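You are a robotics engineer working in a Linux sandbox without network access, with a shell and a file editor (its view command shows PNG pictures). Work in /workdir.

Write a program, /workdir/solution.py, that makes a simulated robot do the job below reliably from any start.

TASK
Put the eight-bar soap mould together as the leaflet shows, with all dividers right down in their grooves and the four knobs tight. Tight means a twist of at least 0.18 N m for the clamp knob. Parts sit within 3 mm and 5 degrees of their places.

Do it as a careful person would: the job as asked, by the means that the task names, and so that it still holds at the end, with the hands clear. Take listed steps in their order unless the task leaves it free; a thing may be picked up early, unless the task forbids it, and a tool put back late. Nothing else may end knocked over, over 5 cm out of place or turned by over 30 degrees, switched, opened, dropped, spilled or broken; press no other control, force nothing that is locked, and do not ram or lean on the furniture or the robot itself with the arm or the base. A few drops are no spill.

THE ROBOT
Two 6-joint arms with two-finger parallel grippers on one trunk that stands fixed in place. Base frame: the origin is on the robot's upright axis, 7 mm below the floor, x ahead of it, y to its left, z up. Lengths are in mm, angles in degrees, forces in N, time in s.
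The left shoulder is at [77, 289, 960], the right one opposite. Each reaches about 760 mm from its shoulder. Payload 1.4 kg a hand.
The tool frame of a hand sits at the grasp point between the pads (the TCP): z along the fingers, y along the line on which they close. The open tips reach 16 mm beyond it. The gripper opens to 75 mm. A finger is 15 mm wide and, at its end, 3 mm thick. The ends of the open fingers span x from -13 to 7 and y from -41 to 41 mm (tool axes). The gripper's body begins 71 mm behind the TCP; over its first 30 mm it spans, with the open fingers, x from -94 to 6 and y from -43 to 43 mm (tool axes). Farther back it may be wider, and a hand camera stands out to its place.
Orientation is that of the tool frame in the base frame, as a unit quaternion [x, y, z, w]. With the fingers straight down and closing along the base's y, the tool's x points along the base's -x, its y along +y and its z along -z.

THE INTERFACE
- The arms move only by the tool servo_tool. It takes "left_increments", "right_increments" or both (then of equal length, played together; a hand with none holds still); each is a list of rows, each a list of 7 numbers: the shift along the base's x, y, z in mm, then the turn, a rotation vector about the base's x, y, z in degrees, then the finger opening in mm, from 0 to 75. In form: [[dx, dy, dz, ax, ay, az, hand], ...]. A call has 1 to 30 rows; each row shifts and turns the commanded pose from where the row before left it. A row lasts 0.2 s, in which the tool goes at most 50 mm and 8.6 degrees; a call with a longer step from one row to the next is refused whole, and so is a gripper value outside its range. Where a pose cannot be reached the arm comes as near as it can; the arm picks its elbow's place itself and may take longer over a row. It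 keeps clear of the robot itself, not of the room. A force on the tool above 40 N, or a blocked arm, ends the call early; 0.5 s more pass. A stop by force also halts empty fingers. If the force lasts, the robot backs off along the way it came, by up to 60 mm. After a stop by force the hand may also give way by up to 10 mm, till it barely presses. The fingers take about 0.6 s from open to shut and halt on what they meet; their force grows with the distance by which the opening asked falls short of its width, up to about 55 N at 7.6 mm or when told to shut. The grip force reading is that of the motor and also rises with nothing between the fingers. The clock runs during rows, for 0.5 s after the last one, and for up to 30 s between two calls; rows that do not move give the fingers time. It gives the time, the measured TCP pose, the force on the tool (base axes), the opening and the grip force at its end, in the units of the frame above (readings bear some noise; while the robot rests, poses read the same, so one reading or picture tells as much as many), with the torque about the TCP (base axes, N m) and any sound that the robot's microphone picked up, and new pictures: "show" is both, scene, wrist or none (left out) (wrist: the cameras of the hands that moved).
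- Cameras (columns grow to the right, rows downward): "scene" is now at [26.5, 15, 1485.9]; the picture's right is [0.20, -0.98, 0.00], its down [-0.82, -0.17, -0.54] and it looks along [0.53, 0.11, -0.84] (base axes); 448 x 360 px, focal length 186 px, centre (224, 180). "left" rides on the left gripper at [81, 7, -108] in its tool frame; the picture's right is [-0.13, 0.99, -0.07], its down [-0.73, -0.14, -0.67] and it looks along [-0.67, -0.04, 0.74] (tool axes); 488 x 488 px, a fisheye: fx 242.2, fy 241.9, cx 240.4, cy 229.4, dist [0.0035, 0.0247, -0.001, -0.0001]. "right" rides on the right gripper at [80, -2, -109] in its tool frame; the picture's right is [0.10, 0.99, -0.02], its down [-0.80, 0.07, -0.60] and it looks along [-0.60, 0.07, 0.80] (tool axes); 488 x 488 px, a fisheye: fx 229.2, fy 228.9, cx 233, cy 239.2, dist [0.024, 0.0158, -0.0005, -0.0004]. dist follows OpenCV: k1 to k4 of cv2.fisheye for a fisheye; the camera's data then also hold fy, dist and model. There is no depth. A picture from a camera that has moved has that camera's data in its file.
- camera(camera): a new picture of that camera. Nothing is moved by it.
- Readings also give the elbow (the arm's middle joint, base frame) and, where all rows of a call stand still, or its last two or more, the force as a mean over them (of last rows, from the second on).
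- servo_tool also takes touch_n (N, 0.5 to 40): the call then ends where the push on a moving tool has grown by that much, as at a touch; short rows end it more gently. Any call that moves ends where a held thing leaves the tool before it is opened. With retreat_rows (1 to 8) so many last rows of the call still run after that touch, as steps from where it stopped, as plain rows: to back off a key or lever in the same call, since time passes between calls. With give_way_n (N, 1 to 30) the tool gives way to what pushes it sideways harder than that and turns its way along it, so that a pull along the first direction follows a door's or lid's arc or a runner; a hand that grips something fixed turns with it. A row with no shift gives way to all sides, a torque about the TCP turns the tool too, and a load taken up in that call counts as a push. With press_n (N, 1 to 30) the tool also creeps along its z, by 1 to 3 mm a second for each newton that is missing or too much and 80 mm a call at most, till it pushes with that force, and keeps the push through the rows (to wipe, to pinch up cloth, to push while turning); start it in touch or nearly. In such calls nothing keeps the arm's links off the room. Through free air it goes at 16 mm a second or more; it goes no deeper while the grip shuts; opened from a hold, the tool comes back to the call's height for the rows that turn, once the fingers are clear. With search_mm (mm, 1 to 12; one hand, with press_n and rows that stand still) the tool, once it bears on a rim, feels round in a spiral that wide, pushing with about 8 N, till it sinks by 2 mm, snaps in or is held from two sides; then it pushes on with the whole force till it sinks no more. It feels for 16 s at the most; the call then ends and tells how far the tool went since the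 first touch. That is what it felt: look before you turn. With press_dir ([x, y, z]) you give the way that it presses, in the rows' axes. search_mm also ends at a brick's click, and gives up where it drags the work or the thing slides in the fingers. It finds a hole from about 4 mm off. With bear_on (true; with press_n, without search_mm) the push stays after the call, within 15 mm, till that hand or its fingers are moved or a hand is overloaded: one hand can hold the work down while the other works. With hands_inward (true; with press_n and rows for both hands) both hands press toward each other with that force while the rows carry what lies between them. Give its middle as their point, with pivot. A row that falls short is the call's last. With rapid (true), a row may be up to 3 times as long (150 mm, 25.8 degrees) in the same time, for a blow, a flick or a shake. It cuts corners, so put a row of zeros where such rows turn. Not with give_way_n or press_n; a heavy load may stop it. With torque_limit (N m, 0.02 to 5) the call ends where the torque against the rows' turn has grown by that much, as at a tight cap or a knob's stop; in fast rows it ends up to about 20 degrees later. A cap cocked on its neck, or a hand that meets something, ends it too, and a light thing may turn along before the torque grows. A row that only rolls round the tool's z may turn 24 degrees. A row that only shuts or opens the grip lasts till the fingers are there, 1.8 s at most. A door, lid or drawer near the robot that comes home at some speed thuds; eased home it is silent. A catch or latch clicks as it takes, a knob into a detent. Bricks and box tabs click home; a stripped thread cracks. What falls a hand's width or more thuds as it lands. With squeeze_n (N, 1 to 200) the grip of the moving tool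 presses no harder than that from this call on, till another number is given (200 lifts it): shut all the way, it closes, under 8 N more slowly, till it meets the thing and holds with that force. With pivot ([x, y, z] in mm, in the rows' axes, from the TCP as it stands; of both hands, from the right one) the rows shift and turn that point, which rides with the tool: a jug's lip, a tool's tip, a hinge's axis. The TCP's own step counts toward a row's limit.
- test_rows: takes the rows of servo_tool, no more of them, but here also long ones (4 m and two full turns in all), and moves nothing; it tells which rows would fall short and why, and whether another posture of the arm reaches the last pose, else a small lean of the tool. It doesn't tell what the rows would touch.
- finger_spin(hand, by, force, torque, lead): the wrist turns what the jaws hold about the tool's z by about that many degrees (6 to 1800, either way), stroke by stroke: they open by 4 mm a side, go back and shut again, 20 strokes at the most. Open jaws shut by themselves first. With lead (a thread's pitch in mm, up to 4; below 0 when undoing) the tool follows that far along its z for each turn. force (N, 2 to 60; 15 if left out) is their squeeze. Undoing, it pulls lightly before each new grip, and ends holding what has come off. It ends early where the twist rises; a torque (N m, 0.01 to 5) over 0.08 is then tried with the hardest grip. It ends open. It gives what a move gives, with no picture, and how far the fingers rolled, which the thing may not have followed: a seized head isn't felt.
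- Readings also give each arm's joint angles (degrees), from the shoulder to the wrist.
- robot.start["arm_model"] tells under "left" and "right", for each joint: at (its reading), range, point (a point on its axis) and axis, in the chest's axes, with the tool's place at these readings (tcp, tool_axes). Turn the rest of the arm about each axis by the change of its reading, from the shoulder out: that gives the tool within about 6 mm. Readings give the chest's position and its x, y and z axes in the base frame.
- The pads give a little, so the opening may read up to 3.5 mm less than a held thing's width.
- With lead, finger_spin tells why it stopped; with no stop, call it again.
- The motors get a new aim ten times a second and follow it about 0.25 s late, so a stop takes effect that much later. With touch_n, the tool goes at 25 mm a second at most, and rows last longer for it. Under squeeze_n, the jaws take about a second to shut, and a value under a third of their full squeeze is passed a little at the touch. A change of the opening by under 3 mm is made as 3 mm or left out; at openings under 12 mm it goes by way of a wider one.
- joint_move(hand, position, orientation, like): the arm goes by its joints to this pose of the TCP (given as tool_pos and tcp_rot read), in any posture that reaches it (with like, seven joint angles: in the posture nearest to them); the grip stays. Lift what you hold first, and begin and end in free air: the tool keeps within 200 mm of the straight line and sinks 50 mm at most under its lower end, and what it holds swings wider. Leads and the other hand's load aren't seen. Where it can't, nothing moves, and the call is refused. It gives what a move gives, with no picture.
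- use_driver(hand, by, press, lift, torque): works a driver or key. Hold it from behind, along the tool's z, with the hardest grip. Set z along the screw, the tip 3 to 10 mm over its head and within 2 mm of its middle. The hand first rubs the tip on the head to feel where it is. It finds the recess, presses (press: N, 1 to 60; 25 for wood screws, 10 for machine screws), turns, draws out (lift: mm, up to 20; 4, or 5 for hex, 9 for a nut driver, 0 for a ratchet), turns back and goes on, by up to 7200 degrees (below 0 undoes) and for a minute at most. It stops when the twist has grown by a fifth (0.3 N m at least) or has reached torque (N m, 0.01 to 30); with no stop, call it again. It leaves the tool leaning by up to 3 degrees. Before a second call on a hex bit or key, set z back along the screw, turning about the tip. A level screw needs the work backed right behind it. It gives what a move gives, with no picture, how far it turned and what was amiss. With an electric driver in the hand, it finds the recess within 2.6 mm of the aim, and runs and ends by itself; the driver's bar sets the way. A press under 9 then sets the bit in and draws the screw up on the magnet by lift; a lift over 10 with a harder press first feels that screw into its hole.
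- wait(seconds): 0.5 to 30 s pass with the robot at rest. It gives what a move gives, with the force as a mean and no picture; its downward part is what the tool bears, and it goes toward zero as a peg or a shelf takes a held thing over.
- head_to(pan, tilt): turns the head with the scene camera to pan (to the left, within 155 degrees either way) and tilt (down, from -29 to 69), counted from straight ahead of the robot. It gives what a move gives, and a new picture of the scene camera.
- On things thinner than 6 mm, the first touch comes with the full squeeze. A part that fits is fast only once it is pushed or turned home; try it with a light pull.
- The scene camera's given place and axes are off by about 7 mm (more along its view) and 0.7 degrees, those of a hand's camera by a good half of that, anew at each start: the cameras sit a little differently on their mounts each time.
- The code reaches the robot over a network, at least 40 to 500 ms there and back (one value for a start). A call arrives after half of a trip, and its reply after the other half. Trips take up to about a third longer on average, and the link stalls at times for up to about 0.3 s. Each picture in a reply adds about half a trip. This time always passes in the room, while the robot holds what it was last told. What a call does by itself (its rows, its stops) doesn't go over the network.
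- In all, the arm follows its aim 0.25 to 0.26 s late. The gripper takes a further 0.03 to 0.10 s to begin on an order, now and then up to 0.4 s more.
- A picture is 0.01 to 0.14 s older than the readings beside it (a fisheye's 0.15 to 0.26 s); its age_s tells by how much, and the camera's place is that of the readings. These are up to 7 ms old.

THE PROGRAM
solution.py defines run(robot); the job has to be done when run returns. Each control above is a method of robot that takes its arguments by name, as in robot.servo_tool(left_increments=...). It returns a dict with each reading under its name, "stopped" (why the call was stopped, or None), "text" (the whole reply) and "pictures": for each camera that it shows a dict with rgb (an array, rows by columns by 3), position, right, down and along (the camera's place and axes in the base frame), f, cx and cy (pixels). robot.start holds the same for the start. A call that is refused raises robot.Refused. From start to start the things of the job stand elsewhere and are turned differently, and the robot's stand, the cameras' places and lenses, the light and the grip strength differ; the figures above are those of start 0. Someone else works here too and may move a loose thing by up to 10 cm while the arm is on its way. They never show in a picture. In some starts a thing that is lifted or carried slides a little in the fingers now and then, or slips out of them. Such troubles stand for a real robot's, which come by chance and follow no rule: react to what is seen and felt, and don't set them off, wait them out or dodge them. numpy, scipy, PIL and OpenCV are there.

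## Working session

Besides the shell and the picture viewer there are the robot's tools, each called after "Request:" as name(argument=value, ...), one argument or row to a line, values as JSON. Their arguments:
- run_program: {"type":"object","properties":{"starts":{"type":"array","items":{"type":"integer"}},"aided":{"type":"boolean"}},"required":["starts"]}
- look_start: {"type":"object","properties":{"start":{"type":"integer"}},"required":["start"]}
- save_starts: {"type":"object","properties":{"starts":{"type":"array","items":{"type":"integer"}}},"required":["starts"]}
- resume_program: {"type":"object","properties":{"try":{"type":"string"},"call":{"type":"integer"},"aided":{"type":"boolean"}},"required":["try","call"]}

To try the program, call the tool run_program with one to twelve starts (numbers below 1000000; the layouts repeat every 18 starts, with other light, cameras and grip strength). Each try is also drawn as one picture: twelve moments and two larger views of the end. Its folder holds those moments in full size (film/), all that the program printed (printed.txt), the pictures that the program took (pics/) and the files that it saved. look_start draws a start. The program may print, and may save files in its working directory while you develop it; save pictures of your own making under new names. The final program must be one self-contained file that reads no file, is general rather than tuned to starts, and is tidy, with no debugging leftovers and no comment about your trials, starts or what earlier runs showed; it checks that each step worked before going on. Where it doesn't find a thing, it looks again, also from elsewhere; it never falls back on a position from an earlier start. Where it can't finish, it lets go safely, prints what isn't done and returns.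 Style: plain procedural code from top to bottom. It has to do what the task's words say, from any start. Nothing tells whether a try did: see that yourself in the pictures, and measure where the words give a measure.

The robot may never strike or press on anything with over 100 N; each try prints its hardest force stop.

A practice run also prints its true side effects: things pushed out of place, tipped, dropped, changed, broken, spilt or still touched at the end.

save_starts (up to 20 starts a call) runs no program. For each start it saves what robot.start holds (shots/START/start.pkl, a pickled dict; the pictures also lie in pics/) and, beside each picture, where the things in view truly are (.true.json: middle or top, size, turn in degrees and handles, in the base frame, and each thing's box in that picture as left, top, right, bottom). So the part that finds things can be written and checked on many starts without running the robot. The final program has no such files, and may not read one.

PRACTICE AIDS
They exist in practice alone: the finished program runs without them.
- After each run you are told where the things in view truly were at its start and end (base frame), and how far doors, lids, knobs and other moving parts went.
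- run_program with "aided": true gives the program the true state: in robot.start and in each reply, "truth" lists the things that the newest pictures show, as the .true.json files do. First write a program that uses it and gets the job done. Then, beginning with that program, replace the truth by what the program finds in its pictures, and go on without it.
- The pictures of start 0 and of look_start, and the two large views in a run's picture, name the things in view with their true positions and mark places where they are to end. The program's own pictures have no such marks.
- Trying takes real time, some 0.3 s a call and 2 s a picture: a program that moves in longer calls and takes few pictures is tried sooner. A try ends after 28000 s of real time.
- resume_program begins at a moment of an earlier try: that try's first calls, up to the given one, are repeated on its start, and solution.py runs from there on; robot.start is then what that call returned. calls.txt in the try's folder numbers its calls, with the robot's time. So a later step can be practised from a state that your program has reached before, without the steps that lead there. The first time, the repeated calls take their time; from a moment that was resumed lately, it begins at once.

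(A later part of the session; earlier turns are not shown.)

```bash
cd /workdir && ls && wc -l src/*.py && cat src/h_skills.py
```

```text
build.py
cal0.py
cal1.py
cal2.py
cal3.py
dev.py
devh.py
devtruth.py
e1.py
ed.py
explib.py
feas.py
kin.py
l.sh
lg.py
pics
plan.py
runs
score.py
shots
solution.py
src
start0
t1.py
t_al.py
t_cmd.py
t_dab.py
t_det.py
t_edge.py
t_kin.py
t_knob.py
t_lag.py
t_plan.py
t_po.py
t_scene.py
t_track.py
tmp
tools_view.py
x1.py
x2.py
x3.py
x4.py
   176 src/a_geom.py
   117 src/b_shapes.py
   197 src/c_belief.py
   339 src/d_vision.py
   323 src/e_motion.py
   483 src/f_find.py
   239 src/g_plan.py
   556 src/h_skills.py
   120 src/i_job.py
  2550 total
# ---------------------------------------------------------------- taking and putting

BASE_MOVED = "the base is not where it was"
TIGHT = 0.32  # N m, as read with the wrist's friction in it


def hover(hand, T, height):
    """Travel to a pose that far over T, or as high over it as the arm gets."""
    q, room = reach(hand, np.array([raised(T, h) for h in np.linspace(height, 0, 10)]))
    if room.max() < 0:
        raise Trouble("the arm does not reach that far")
    travel(hand, q[np.argmax(room >= min(room.max(), 3 * DEG))])


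def look_at_part(hand, name, doubt):
    """Look at a loose part that may be off by doubt."""
    kind = BODY[name]["kind"]
    loosen(name, np.multiply(doubt, [0.6, 1, 0.1, 0.5, 1, 5] if kind == "knob" else 1))
    if tilt(kind, place(name)) > 8 * DEG:
        loosen(name, np.multiply(doubt, [0, 0, 1, 4, 10 if kind == "knob" else 1, 0]))
    view = look(hand)
    if not shows(view, name):
        raise Trouble(f"the {kind} is not where it was")
    return view


def look_at_base(hand, view=None):
    """Make sure of the base's place, in a new view or in the one just taken."""
    view = view or look(hand)
    if not shows(view, "base"):
        loosen("base", [6, 6, 0.3, 0.03, 0.03, 2])
        doubt_arm(hand, 6)
        if not shows(study(view), "base"):
            raise Trouble(BASE_MOVED)
    return view


def look_at_load(hand, slip=1.0, wider=()):
    """Look at the held part, which may have slid in the fingers by about slip mm and degrees, or by a wider doubt."""
    name = load_of(hand)
    loosen(name, slip * np.array([1, 0.1, 0.3 if BODY[name]["kind"] == "knob" else 1, 0.1, 1, 0.1]), tool(hand))
    view = look(hand)
    for doubt in wider:
        share, cov = view["backing"].get(name, [0])[0], COV.copy()
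        if share < 0.6:
            loosen(name, [doubt, 0.3, doubt, 0.5, doubt, 0.5], tool(hand))
            if not match(view, [name], name, max(share + 0.1, enough(name) + 0.08)):
                COV[:] = cov
    return view


def inspect_load(hand):
    """Look at a held board from the side, with the other hand's camera. Tells whether it was made out."""
    name, other, seen = load_of(hand), OTHER[hand], False
    for attempt in range(3 * (BODY[name]["kind"] != "knob")):
        T = place(name)
        across = tool(hand)[:3, 1] * np.sign(tool(hand)[:3, 1] @ (ARM[other]["root"] - T[:3, 3]))
        toward = unit((ARM[other]["root"] - T[:3, 3]) * [1, 1, 0])
        loosen(name, [5, 0.3, 3, 0.5, 3 + 8 * attempt, 0.5], tool(hand))
        with contextlib.suppress(Trouble):
            seen = shows(look_from(other, T[:3, 3], 110 * across + 120 * toward + (130 + 40 * attempt) * UP), name)
        if seen:
            break
    park(other)
    return seen


def check_load(hand):
    """See how a part that has just been taken sits in the fingers."""
    name = load_of(hand)
    if not shows(look_at_load(hand, 1.5, (4, 12)), name) and not inspect_load(hand):
        put_away(hand)
        raise Trouble(f"the {name} does not sit in the fingers as it should")


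def shut_on(hand, name):
    """Close the fingers on a part; it then lies square between them."""
    grip = inv(place(name)) @ tool(hand)
    width = float(grip_width(BODY[name]["kind"], grip))
    close_gently(hand, width)
    if not max(width - 4.5, 1.0) < ARM[hand]["width"] < width + 2.5:
        raise Trouble(f"the fingers did not close on the {name}")
    ARM[hand]["held width"] = ARM[hand]["width"]
    attach(name, hand)
    skew = np.abs(grip[1:3, 1]).min() / DEG
    loosen(name, [1, 4, 0.7 + skew / 5, 4 + skew, 1.5, 4], tool(hand))
    square_up(hand, name)


def square_up(hand, name):
    """Learn that a held part lies flat against the pads."""
    T = inv(tool(hand)) @ place(name)
    turn = spin(2, np.arctan2(-T[1, 0], T[1, 1]) if BODY[name]["kind"] == "knob" else 0)
    T = T @ turn
    axis = np.argmax(np.abs(T[1, :3]))
    square = nudge(T, np.r_[0, -T[1, 3], 0, np.cross(T[:3, axis] * np.sign(T[1, axis]), (0, 1, 0))])
    doubt = np.array([np.inf] * 3 + [0.7] * 3)
    doubt[axis], doubt[3 + axis] = 0.7, np.inf
    set_place(name, place(name) @ turn, hand)
    assume(name, tool(hand) @ square, hand, doubt)
    set_place(name, place(name) @ inv(turn), hand)


def take(name, hand, grip):
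    """Pick a part up."""
    kind = BODY[name]["kind"]
    BODY[name]["suspect"] = True
    park(OTHER[hand])
    ARM[hand]["opening"] = 75.0
    hover(hand, place(name) @ grip, 75)
    check_way_round(look_at_part(hand, name, [5, 3, 2, 1.5, 0.5, 1.5]), name)
    T, width = place(name) @ grip, float(grip_width(kind, grip))
    slacks = np.array([8.0, 6, 5, 4, 3, 2])
    room = finger_room(np.tile(shift(z=5) @ T, (6, 1, 1)), width + 2 * slacks, solids([name]))
    ARM[hand]["opening"] = width + 2 * slacks[np.argmax(np.minimum(room, slacks))]
    corners = apply(place(name), lattice((-1, 1), (-1, 1), (-1, 1)) * half_size(name)) - T[:3, 3]
    above = min((corners @ (raised(T, 1) - T)[:3, 3]).max() + 28, 45)
    glide(hand, raised(T, above))
    look_at_part(hand, name, [1, 1, 0.3, 0.3, 0.1, 0.5])
    T = place(name) @ grip
    trim(hand, raised(T, above - 2), 1.5)
    glide(hand, T, 5)
    if trim(hand, T, 1.2, tries=1) > 5:
        raise Trouble(f"the fingers did not get round the {name}")
    if np.ptp(corners[:, 2]) < 8:
        q = np.repeat(postures(hand, [shift(z=-1) @ T]), 6, 0)
        tremble(hand, q, np.linspace(1.5, 0.5, 6), bend_for(hand, q, -2 * UP))
    elif tool(hand)[2, 3] - T[2, 3] > 0.2 * np.ptp(corners[:, 2]):
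        ease_to(hand, shift(z=-1) @ T)
    shut_on(hand, name)
    on_mould = np.all(np.abs(apply(inv(place("base")), [T[:3, 3]])[0, :2]) < half_size("base")[:2])
    if not on_mould:
        ARM[hand]["free spot"] = T[:2, 3]
    lift(hand, 80 if on_mould else 60, 8)
    check_load(hand)
    BODY[name]["suspect"] = False


def check_way_round(view, name):
    kind = BODY[name]["kind"]
    T, margin = right_way_round([view], kind, place(name), list(layout([name, *FURNISHINGS]).values()))
    if margin > 1.2 and T[:3, 2] @ place(name)[:3, 2] < 0:
        set_place(name, T, BODY[name]["parent"])
        raise Trouble(f"the {kind} is the other way round")


def tool_for(hand, name, T):
    """The tool pose that brings a held part to T."""
    return T @ inv(place(name)) @ tool(hand)


def let_go(hand, name, parent):
    relax(hand)
    attach(name, parent)
    set_fingers(hand, max(ARM[hand]["width"] + 10, 13))
    loosen(name, [1.5, 1.5, 2, 2, 1, 1])
    jostle()
    lift(hand, 55)
    set_fingers(hand, 75)


def rest(hand, name, spot):
    """Stand a part down on the mould for a new grip."""
    on_base = inv(place("base")) @ spot
    hover(hand, tool_for(hand, name, spot), 95)
    look_at_base(hand, look_at_load(hand, 2, (5, 12)))
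    glide(hand, tool_for(hand, name, shift(z=10) @ place("base") @ on_base))
    glide(hand, tool_for(hand, name, shift(z=-2.5) @ place("base") @ on_base), 3, free=False)
    let_go(hand, name, None)
    look(hand)


def put_away(hand):
    """Lay the load down where this hand last took something, or else by the tray on its side."""
    name, tray = load_of(hand), place(FURNISHINGS[HANDS.index(hand)])[:2, 3]
    attitude = levelled(BODY[name]["kind"], place(name))
    attitude[:3, 3] = 0, 0, np.abs(attitude[2, :3]) @ half_size(name)
    moves, (middles, radii) = lattice((0, -40, 40), (0, -40, 40), range(-180, 180, 15)), thing_balls(name)
    out = tray - ARM[hand]["root"][:2]
    T = hand_pose((*(tray - 50 * unit(out)), bench() + 50), np.arctan2(out[1], out[0]), 15 * DEG)
    for x, y in (tray, ARM[hand].get("free spot", tray)):
        spots = np.array([pose((x + dx, y + dy, levels()[1] + 1), (0, 0, a * DEG)) @ attitude for dx, dy, a in moves])
        room = clearance(apply(shift(z=8) @ spots, middles), radii, solids([name]), 8.0)
        cost = access(hand, name, spots, (inv(place(name)) @ tool(hand))[None], 50)[:, 0] - room + norm(moves) / 40
        if cost.min() < np.inf:
            T = tool_for(hand, name, spots[cost.argmin()])
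    park(OTHER[hand])
    hover(hand, T, 70)
    glide(hand, T, 6, free=False)
    let_go(hand, name, None)
    lose(name)


def hand_over(hand, name, spot, grip):
    """Pass a part to the other hand."""
    taker = OTHER[hand]
    travel(hand, postures(hand, [tool_for(hand, name, spot)])[0])
    look_at_load(hand, 2, (5, 12))
    ARM[taker]["opening"] = 75.0
    travel(taker, postures(taker, [place(name) @ grip @ shift(z=-45)])[0])
    look(taker)
    ARM[taker]["opening"] = min(float(grip_width(BODY[name]["kind"], grip)) + 18, 75)
    glide(taker, place(name) @ grip, 6)
    trim(taker, place(name) @ grip, 1.5, tries=2)
    if norm(gap(tool(taker), place(name) @ grip)[:3]) > 8:
        raise Trouble("the hands did not meet")
    shut_on(taker, name)
    set_fingers(hand, ARM[hand]["width"] + 18)
    glide(hand, tool(hand) @ shift(z=-45), 8)
    park(hand)
    check_load(taker)


def stud_grip(hand, tip, move):
    """The best tool pose for holding a stud while the base makes that move, and its cost."""
    out = tip - ARM[hand]["root"]
    angles = lattice(np.arange(-40, 41, 20) * DEG, np.arange(0, 41, 8) * DEG, [0])
    poses = np.array([hand_pose(tip - 14 * UP, np.arctan2(out[1], out[0]) / 2 + yaw, lean) for yaw, lean, _ in angles])
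    cost = strain(hand, poses, 50) + strain(hand, move @ poses, 50) + np.sum(angles ** 2, 1)
    cost[ball_gap(*arm_balls(hand, reach(hand, poses)[0], 30), *arm_balls(OTHER[hand])) < 25] = np.inf
    return poses[cost.argmin()], cost.min()


def draw_base(goal):
    """Slide the base to goal by its two nearest studs, one in each hand."""
    move = goal @ inv(place("base"))
    tips = apply(place("base"), STUDS * scale())
    near = sorted(np.argsort(tips[:, 0])[:2], key=lambda i: -tips[i, 1])
    holds, leads = {}, {}
    for hand in HANDS:
        park(hand)
    for hand, i in zip(HANDS, near):
        T, cost = stud_grip(hand, tips[i], move)
        if np.isfinite(cost):
            on_base = inv(place("base")) @ T
            ARM[hand]["opening"] = 30.0
            hover(hand, T, 50)
            look_at_base(hand)
            glide(hand, place("base") @ on_base, 8)
            trim(hand, place("base") @ on_base, 2.0, tries=1)
            set_fingers(hand, 0)
            set_fingers(hand, 0)
            if ARM[hand]["width"] < 2:
                raise Trouble("the fingers did not close on a stud")
            holds[hand] = inv(place("base")) @ tool(hand)
            leads[hand] = bend_for(hand, joints(hand), 2.5 * unit(gap(T, move @ T)[:3]))
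    start = place("base")
    step = gap(start, move @ start)
    for share in eased((norm(step[:3]) + 150 * norm(step[3:])) / 9):
        for hand, hold in holds.items():
            q = postures(hand, [nudge(start, step * share) @ hold])[0]
            follow(hand, [(joints(hand) + q) / 2, q], leads[hand])
            leads[hand] = np.clip(leads[hand] + 0.6 * (q - joints(hand)), -10 * DEG, 10 * DEG)
    for hand, hold in holds.items():
        relax(hand)
        set_fingers(hand, 30)
    set_place("base", move @ start, None)
    loosen("base", [10, 10, 0.3, 0.03, 0.03, 4])
    for hand in holds:
        lift(hand, 50)
        park(hand)
    find_base_again()


# ---------------------------------------------------------------- seating parts

def line_up(hand, name, goal, within):
    """Bring a held part to goal(), by the pictures."""
    ends = half_size(name) * [(-1, 0, -1), (1, 0, -1)]
    for attempt in range(5):
        ease_to(hand, tool_for(hand, name, goal()))
        if attempt in (0, 3):
            look_at_base(hand, look_at_load(hand, 0.4))
        if norm((apply(place(name), ends) - apply(goal(), ends)) * [1, 1, 0.2]).max() < within + 0.3 * attempt:
            break


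def feel_down(hand, name, T, top, bottom, size, force=0.0, rows=29):
    """Lower a held part from top to bottom mm over T, trembling and circling by up to size mm, and see where it is."""
    k = np.arange(1, rows + 1)
    swell = size * np.minimum(k / (0.7 * rows), 1) * np.minimum((rows - k) / 3, 1)
    phase = k * 0.55 + RNG.uniform(0, 2 * np.pi)
    twist = np.sin(k * 0.95) * 0.6 / max(half_size(name)[0], 80)
    steps = np.c_[0.7 * np.sin(phase), np.cos(phase), 0 * k, 0 * k, 0 * k, twist] * swell[:, None]
    grip = inv(place(name)) @ tool(hand)
    path = postures(hand, [shift(z=z) @ T @ pose(step[:3], step[3:]) @ grip
                           for z, step in zip(np.linspace(top, bottom, rows), steps)])
    push = bend_for(hand, path, -force * UP) * np.interp(k, (0, rows / 2, rows - 2, rows), (0, 1, 1, 0))[:, None]
    tremble(hand, path, 1.3 * np.minimum((rows + 1 - k) / 4, 1), push)
    jostle()
    doubt_arm(hand, 2)
    look_at_load(hand, 1 + force / 10, () if BODY[name]["kind"] == "knob" else (4, 10))


def misfit(name, seat):
    """How far each end of a part is from its seat on the base: sideways, and upward."""
    goals, T = seat_pose(seat) @ twins(BODY[name]["kind"]), place(name)
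    likeness = np.einsum("nij,ij->n", goals[:, :3, :3], T[:3, :3])
    ends = half_size(name) * [(-1, 0, 0), (1, 0, 0)] * (BODY[name]["kind"] != "knob")
    miss = apply(T, ends) - apply(goals[likeness.argmax()], ends)
    return norm(miss[:, :2]) + 100 * (likeness.max() < 2.9), miss[:, 2]


def has_entered(name, seat):
    """Whether a part is on its studs or in its grooves with both ends."""
    kind, (aside, heights) = BODY[name]["kind"], misfit(name, seat)
    depths = ENTRY[kind] * scale() - heights
    return aside.max() < (7.5 if kind == "knob" else 4.5) and depths.min() > 3 and depths.mean() > 4.5


def wriggle_in(hand, name, T):
    """Feel a board into its seat from T, at the seat's mouth. Tells whether it has entered."""
    seat, entry = BODY[name]["seat"], ENTRY[BODY[name]["kind"]] * scale()
    on_base = inv(place("base")) @ T
    for top, size, force in ((3, 2.0, 0), (-5, 3.5, 2), (-6, 1.5, 6)):
        if force < 5 or misfit(name, seat)[1].max() < entry - 1:
            feel_down(hand, name, place("base") @ on_base, top, -9, size, force)
        if has_entered(name, seat):
            return True
    return False


def dab_on(hand, name, T, radius):
    """Set a knob down at T and at spots that far round it, till it sinks onto its stud. Tells whether it has."""
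    seat, ahead = BODY[name]["seat"], unit(np.cross(tool(hand)[:3, 1], UP))
    feel_down(hand, name, T, 3, -9, 2.0)
    for degrees in (180, 0, 90, 270, 135, 315, 225, 45):
        if has_entered(name, seat):
            break
        spot = pose(radius * spin(2, degrees * DEG)[:3, :3] @ ahead) @ T
        heights = np.r_[np.full(7, 6), np.linspace(5, -9, 12)]
        tremble(hand, postures(hand, [tool_for(hand, name, shift(z=z) @ spot) for z in heights]), np.linspace(1.6, 0.8, 19))
    return has_entered(name, seat)


def start_thread(hand, name):
    """Give a knob that has sunk onto its stud a first turn, as far as the hand gets with it."""
    middle, turns = place(name)[:3, 3], np.arange(1, 19) * -8 * DEG
    poses = pose(middle - 2 * UP) @ spin(2, turns) @ pose(-middle) @ tool(hand)
    room = finger_room(shift(z=7) @ poses, np.full(len(poses), 42.0), solids([name]))
    count = np.cumprod((room > 1) & np.isfinite(strain(hand, poses, 30))).sum()
    if count:
        follow(hand, postures(hand, poses[:count]))


def seat_part(hand, name, spot):
    """Put a held part onto its studs or into its grooves, and push it home."""
    kind = BODY[name]["kind"]
    on_base, entry = inv(place("base")) @ spot, ENTRY[kind] * scale()
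    seat = BODY[name]["seat"] = min(SEATS[kind], key=lambda other: norm((seat_pose(other) - spot)[:3, 3]))

    def over(height):
        return shift(z=height) @ place("base") @ on_base

    park(OTHER[hand])
    hover(hand, tool_for(hand, name, over(entry + 12)), 35)
    jostle()
    look_at_base(hand, look_at_load(hand, 2, (5, 12)))
    for attempt, radius in enumerate((2.8, 4.8, 2.0, 3.8)):
        glide(hand, tool_for(hand, name, over(entry + 8)), 8)
        if attempt == 2:
            inspect_load(hand)
        elif attempt:
            look_at_load(hand, 3, (6, 12))
        line_up(hand, name, lambda: over(entry + 6), 1.3)
        if dab_on(hand, name, over(entry), radius) if kind == "knob" else wriggle_in(hand, name, over(entry)):
            break
    else:
        BODY[name]["failures"] = BODY[name].get("failures", 0) + 1
        raise Trouble(f"the {kind} did not go in")
    if kind == "knob":
        start_thread(hand, name)
    else:
        push_home(hand, name, over)
    let_go(hand, name, "base")


def push_home(hand, name, over):
    """Slide a held board that has entered down into its seat; over(height) is its pose that high over the seat."""
    kind, seat = BODY[name]["kind"], BODY[name]["seat"]
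    entry = ENTRY[kind] * scale()
    feel_down(hand, name, over(0), entry - 8, -3, 0.5, 8 if "divider" in kind else 3, rows=int(9 + entry / 4))
    for force in (8, 14, 20):
        heights = misfit(name, seat)[1]
        if heights.mean() < 2.0 or np.ptp(heights) > 8:
            break
        feel_down(hand, name, over(0), heights.mean(), -1, 0.7, force, rows=14)


def knob_height(hand, name, expected):
    """How high a knob on its stud is over its seat, as far as a new picture tells; else as high as expected."""
    seat = BODY[name]["seat"]
    set_place(name, shift(z=expected) @ seat_pose(seat), "base")
    assume(name, place(name), "base", [0.3, 0.3, 0.3, 0.5, 0.5, np.inf])
    loosen(name, [0.3, 0.3, 2.5, 0.5, 0.5, 20])
    jostle(2.0)
    return misfit(name, seat)[1].mean() if shows(look_at_base(hand), name) else expected


def measure_seated(hand, name, closely):
    """Look at a part on the base; gives the height of each end over its seat."""
    seat = BODY[name]["seat"]
    for attempt in range(int(closely), 4):
        if attempt > 1:
            set_place(name, seat_pose(seat), "base")
        if attempt:
            hand = nearer_hand(place(name)[:3, 3] + (0, 80 * SIGN[hand], 0))
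            park(OTHER[hand])
            loosen(name, [1, 0.7, 2 * attempt ** 2, 1, attempt, 20 if "knob" in name else 0.4])
        view = look_from(hand, place(name)[:3, 3], RNG.normal(size=3) * 30 + (-90, 0, 190)) if attempt else None
        if shows(look_at_base(hand, view), name) and has_entered(name, seat):
            return misfit(name, seat)[1]
    lose(name)
    raise Trouble(f"the {name} is not in its seat")


def press_on(name, end, force):
    """Press a seated part down with shut fingers, toward its end -1 or 1 or in between."""
    T = place(name)
    spot = T[:3, 3] + T[:3, 0] * end * 0.66 * half_size(name)[0] + half_size(name)[2] * UP
    angles = lattice(np.arange(0, 360, 15) * DEG, np.arange(0, 41, 8) * DEG, [0])
    poses = np.array([hand_pose(spot, heading(T) + yaw, lean) @ shift(-min(1 + 20 * lean, 4), 0, -16) for yaw, lean, _ in angles])
    cost = np.array([strain(hand, poses, 45) for hand in HANDS]) + 4 * angles[:, 1] ** 2 + np.cos(angles[:, 0]) ** 2
    cost[:, finger_room(shift(z=4) @ poses, np.zeros(len(poses)), solids([name])) < 2] = np.inf
    if np.isinf(cost.min()):
        raise Trouble(f"no hand can press the {name} down")
    i, j = np.unravel_index(cost.argmin(), cost.shape)
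    hand, on_part = HANDS[i], inv(T) @ poses[j]
    park(OTHER[hand])
    ARM[hand]["opening"] = 0.0
    hover(hand, poses[j], 35)
    look_at_base(hand)
    T = place(name) @ on_part
    glide(hand, shift(z=7) @ T, 8)
    trim(hand, shift(z=5) @ T, 1.3)
    path = postures(hand, [shift(z=z) @ T for z in np.linspace(3, -3, 16)])
    tremble(hand, path, np.linspace(1.3, 0.6, 16), bend_for(hand, path, -force * UP) * np.linspace(-0.4, 1.2, 16).clip(0, 1)[:, None])
    relax(hand)
    lift(hand, 50)
    set_fingers(hand, 75)
    loosen(name, [0.7, 0.5, 2 + 0.5 * misfit(name, BODY[name]["seat"])[1].max(), 0.5, 2, 0.3])
    jostle()
    return hand


def check_seated(name):
    """See that a part is right down in its seat, and press it there if it is not."""
    hand = min(HANDS, key=lambda other: norm((tool(other) - place(name))[:3, 3]))
    slack = 1.2 if "divider" in name else 2.0
    heights = measure_seated(hand, name, norm((tool(hand) - place(name))[:3, 3]) > 220)
    if slack < heights.max() < 2.5:
        heights = measure_seated(hand, name, True)
    for force in (12, 18, 24, 30, 30):
        if heights.max() < slack:
            break
        rocks = "cross" in name and np.ptp(heights) < 8  # it then turns on the long divider like a seesaw
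        hand = press_on(name, np.clip((heights[1] - heights[0]) / 2, -1, 1) * (0.25 if rocks else 1), force)
        before, heights = heights, measure_seated(hand, name, False)
        if before.sum() - heights.sum() < 1:
            slack = min(slack + 0.7, 3)
    if heights.max() > 3:
        raise Trouble(f"the {name} does not go down")
    if "divider" not in name:
        level = shift(z=-heights.mean()) @ levelled(BODY[name]["kind"], place(name))
        assume(name, level, "base", [np.inf, np.inf, 0.2, np.inf, 0.1, np.inf])


# ---------------------------------------------------------------- the knobs

def best_stroke(name, seat):
    """The hand and lean with which a knob can be turned farthest in one grip, and the headings from and to."""
    yaws, leans = np.arange(-300, 301, 6) * DEG, np.arange(0, 41, 5) * DEG
    best = (0.0,)
    for lean in leans:
        poses = np.array([knob_grip(seat, 3, yaw, lean) for yaw in yaws])
        clear = finger_room(shift(z=4) @ poses, np.full(len(yaws), 44.0), solids([name])) > 3
        for hand in HANDS:
            runs = ndimage.label(clear & (reach(hand, poses)[1] > 5 * DEG))[0]
            for run in ndimage.find_objects(runs):
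                span = yaws[run]
                best = max(best, (np.ptp(span) * (1 - 0.6 * lean), hand, lean, span[-1], span[0]))
    if best[0] < 20 * DEG:
        raise Trouble("no hand can turn the knob")
    return best[1:]


def knob_grip(seat, height, yaw, lean):
    """The tool pose for gripping a knob that is height mm over its seat."""
    tips = 16 * np.cos(lean) + 6 * np.sin(lean)
    return hand_pose(seat_pose(seat)[:3, 3] + (height - 4.5 * scale() + tips) * UP, yaw, lean) @ shift(2 + 6 * np.sin(lean))


def tighten(name):
    """Screw a knob down, stroke by stroke, till it holds against the twist that makes it tight."""
    seat, wide = BODY[name]["seat"], 32 * scale() + 12
    hand, lean, first, last = best_stroke(name, seat)
    middle = (first + last) / 2

    def yaw():
        T = tool(hand)
        return middle + (np.arctan2(-T[0, 1], T[1, 1]) - middle + np.pi) % (2 * np.pi) - np.pi

    def turn(start, end, speed, **options):
        yaws = start + (end - start) * eased(abs(end - start) / (speed * DEG))
        return follow(hand, postures(hand, [knob_grip(seat, height, a, lean) for a in yaws]), rapid=True, **options)

    def grip_at(angle, check):
        set_fingers(hand, wide)
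        turn(yaw(), angle, 20)
        if check:
            loosen(name, [0.5, 0.5, 1.5, 1, 1, 20])
            jostle()
            look_at_base(hand)
        trim(hand, knob_grip(seat, height, angle, lean), 2.5, tries=1)
        set_fingers(hand, 0, squeeze_n=20)
        if ARM[hand]["width"] > 32 * scale():
            set_fingers(hand, 0)
        if not 24 * scale() < ARM[hand]["width"] < 33 * scale():
            BODY[name]["suspect"] = True
            raise Trouble("the fingers did not close on the knob")

    def holds_twist():
        if yaw() - last < 0.25 * (first - last):
            grip_at(middle + 0.2 * (first - last), True)
        set_fingers(hand, 0, squeeze_n=200)
        steps = np.arange(yaw(), last, -10 * DEG)[:7]
        for count, (start, end) in enumerate(zip(steps, steps[1:])):
            turn(start, end, 6)
            twist = ROBOT["reply"][f"{hand}_wrist_torque"][2]
            if twist >= TIGHT or (count and twist < 0.12):
                return twist >= TIGHT
        return False

    if BODY[name].pop("suspect", False):
        measure_seated(hand, name, True)
    park(OTHER[hand])
    ARM[hand]["opening"] = 75.0
    hover(hand, knob_grip(seat, 5, middle, lean), 35)
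    height = np.clip(knob_height(hand, name, np.clip(misfit(name, seat)[1].mean(), 0, 5)) - 1, 0, 5)
    set_fingers(hand, wide)
    glide(hand, knob_grip(seat, height, middle, lean), 8)
    for stroke in range(int(12 * 2 * np.pi / (first - last))):
        grip_at(first, stroke % 4 == 0)
        free = turn(yaw(), last, 16, torque_limit=0.22)
        height = max(height - (first - yaw()) / (2 * np.pi), 0)
        if not free and holds_twist():
            break
    else:
        BODY[name]["suspect"] = True
        raise Trouble("the knob does not come tight")
    relax(hand)
    set_fingers(hand, wide, squeeze_n=200)
    lift(hand, 45)
    set_fingers(hand, 75)
    if knob_height(hand, name, 0) > 3.5:
        raise Trouble("the knob is not down on the bar")
```

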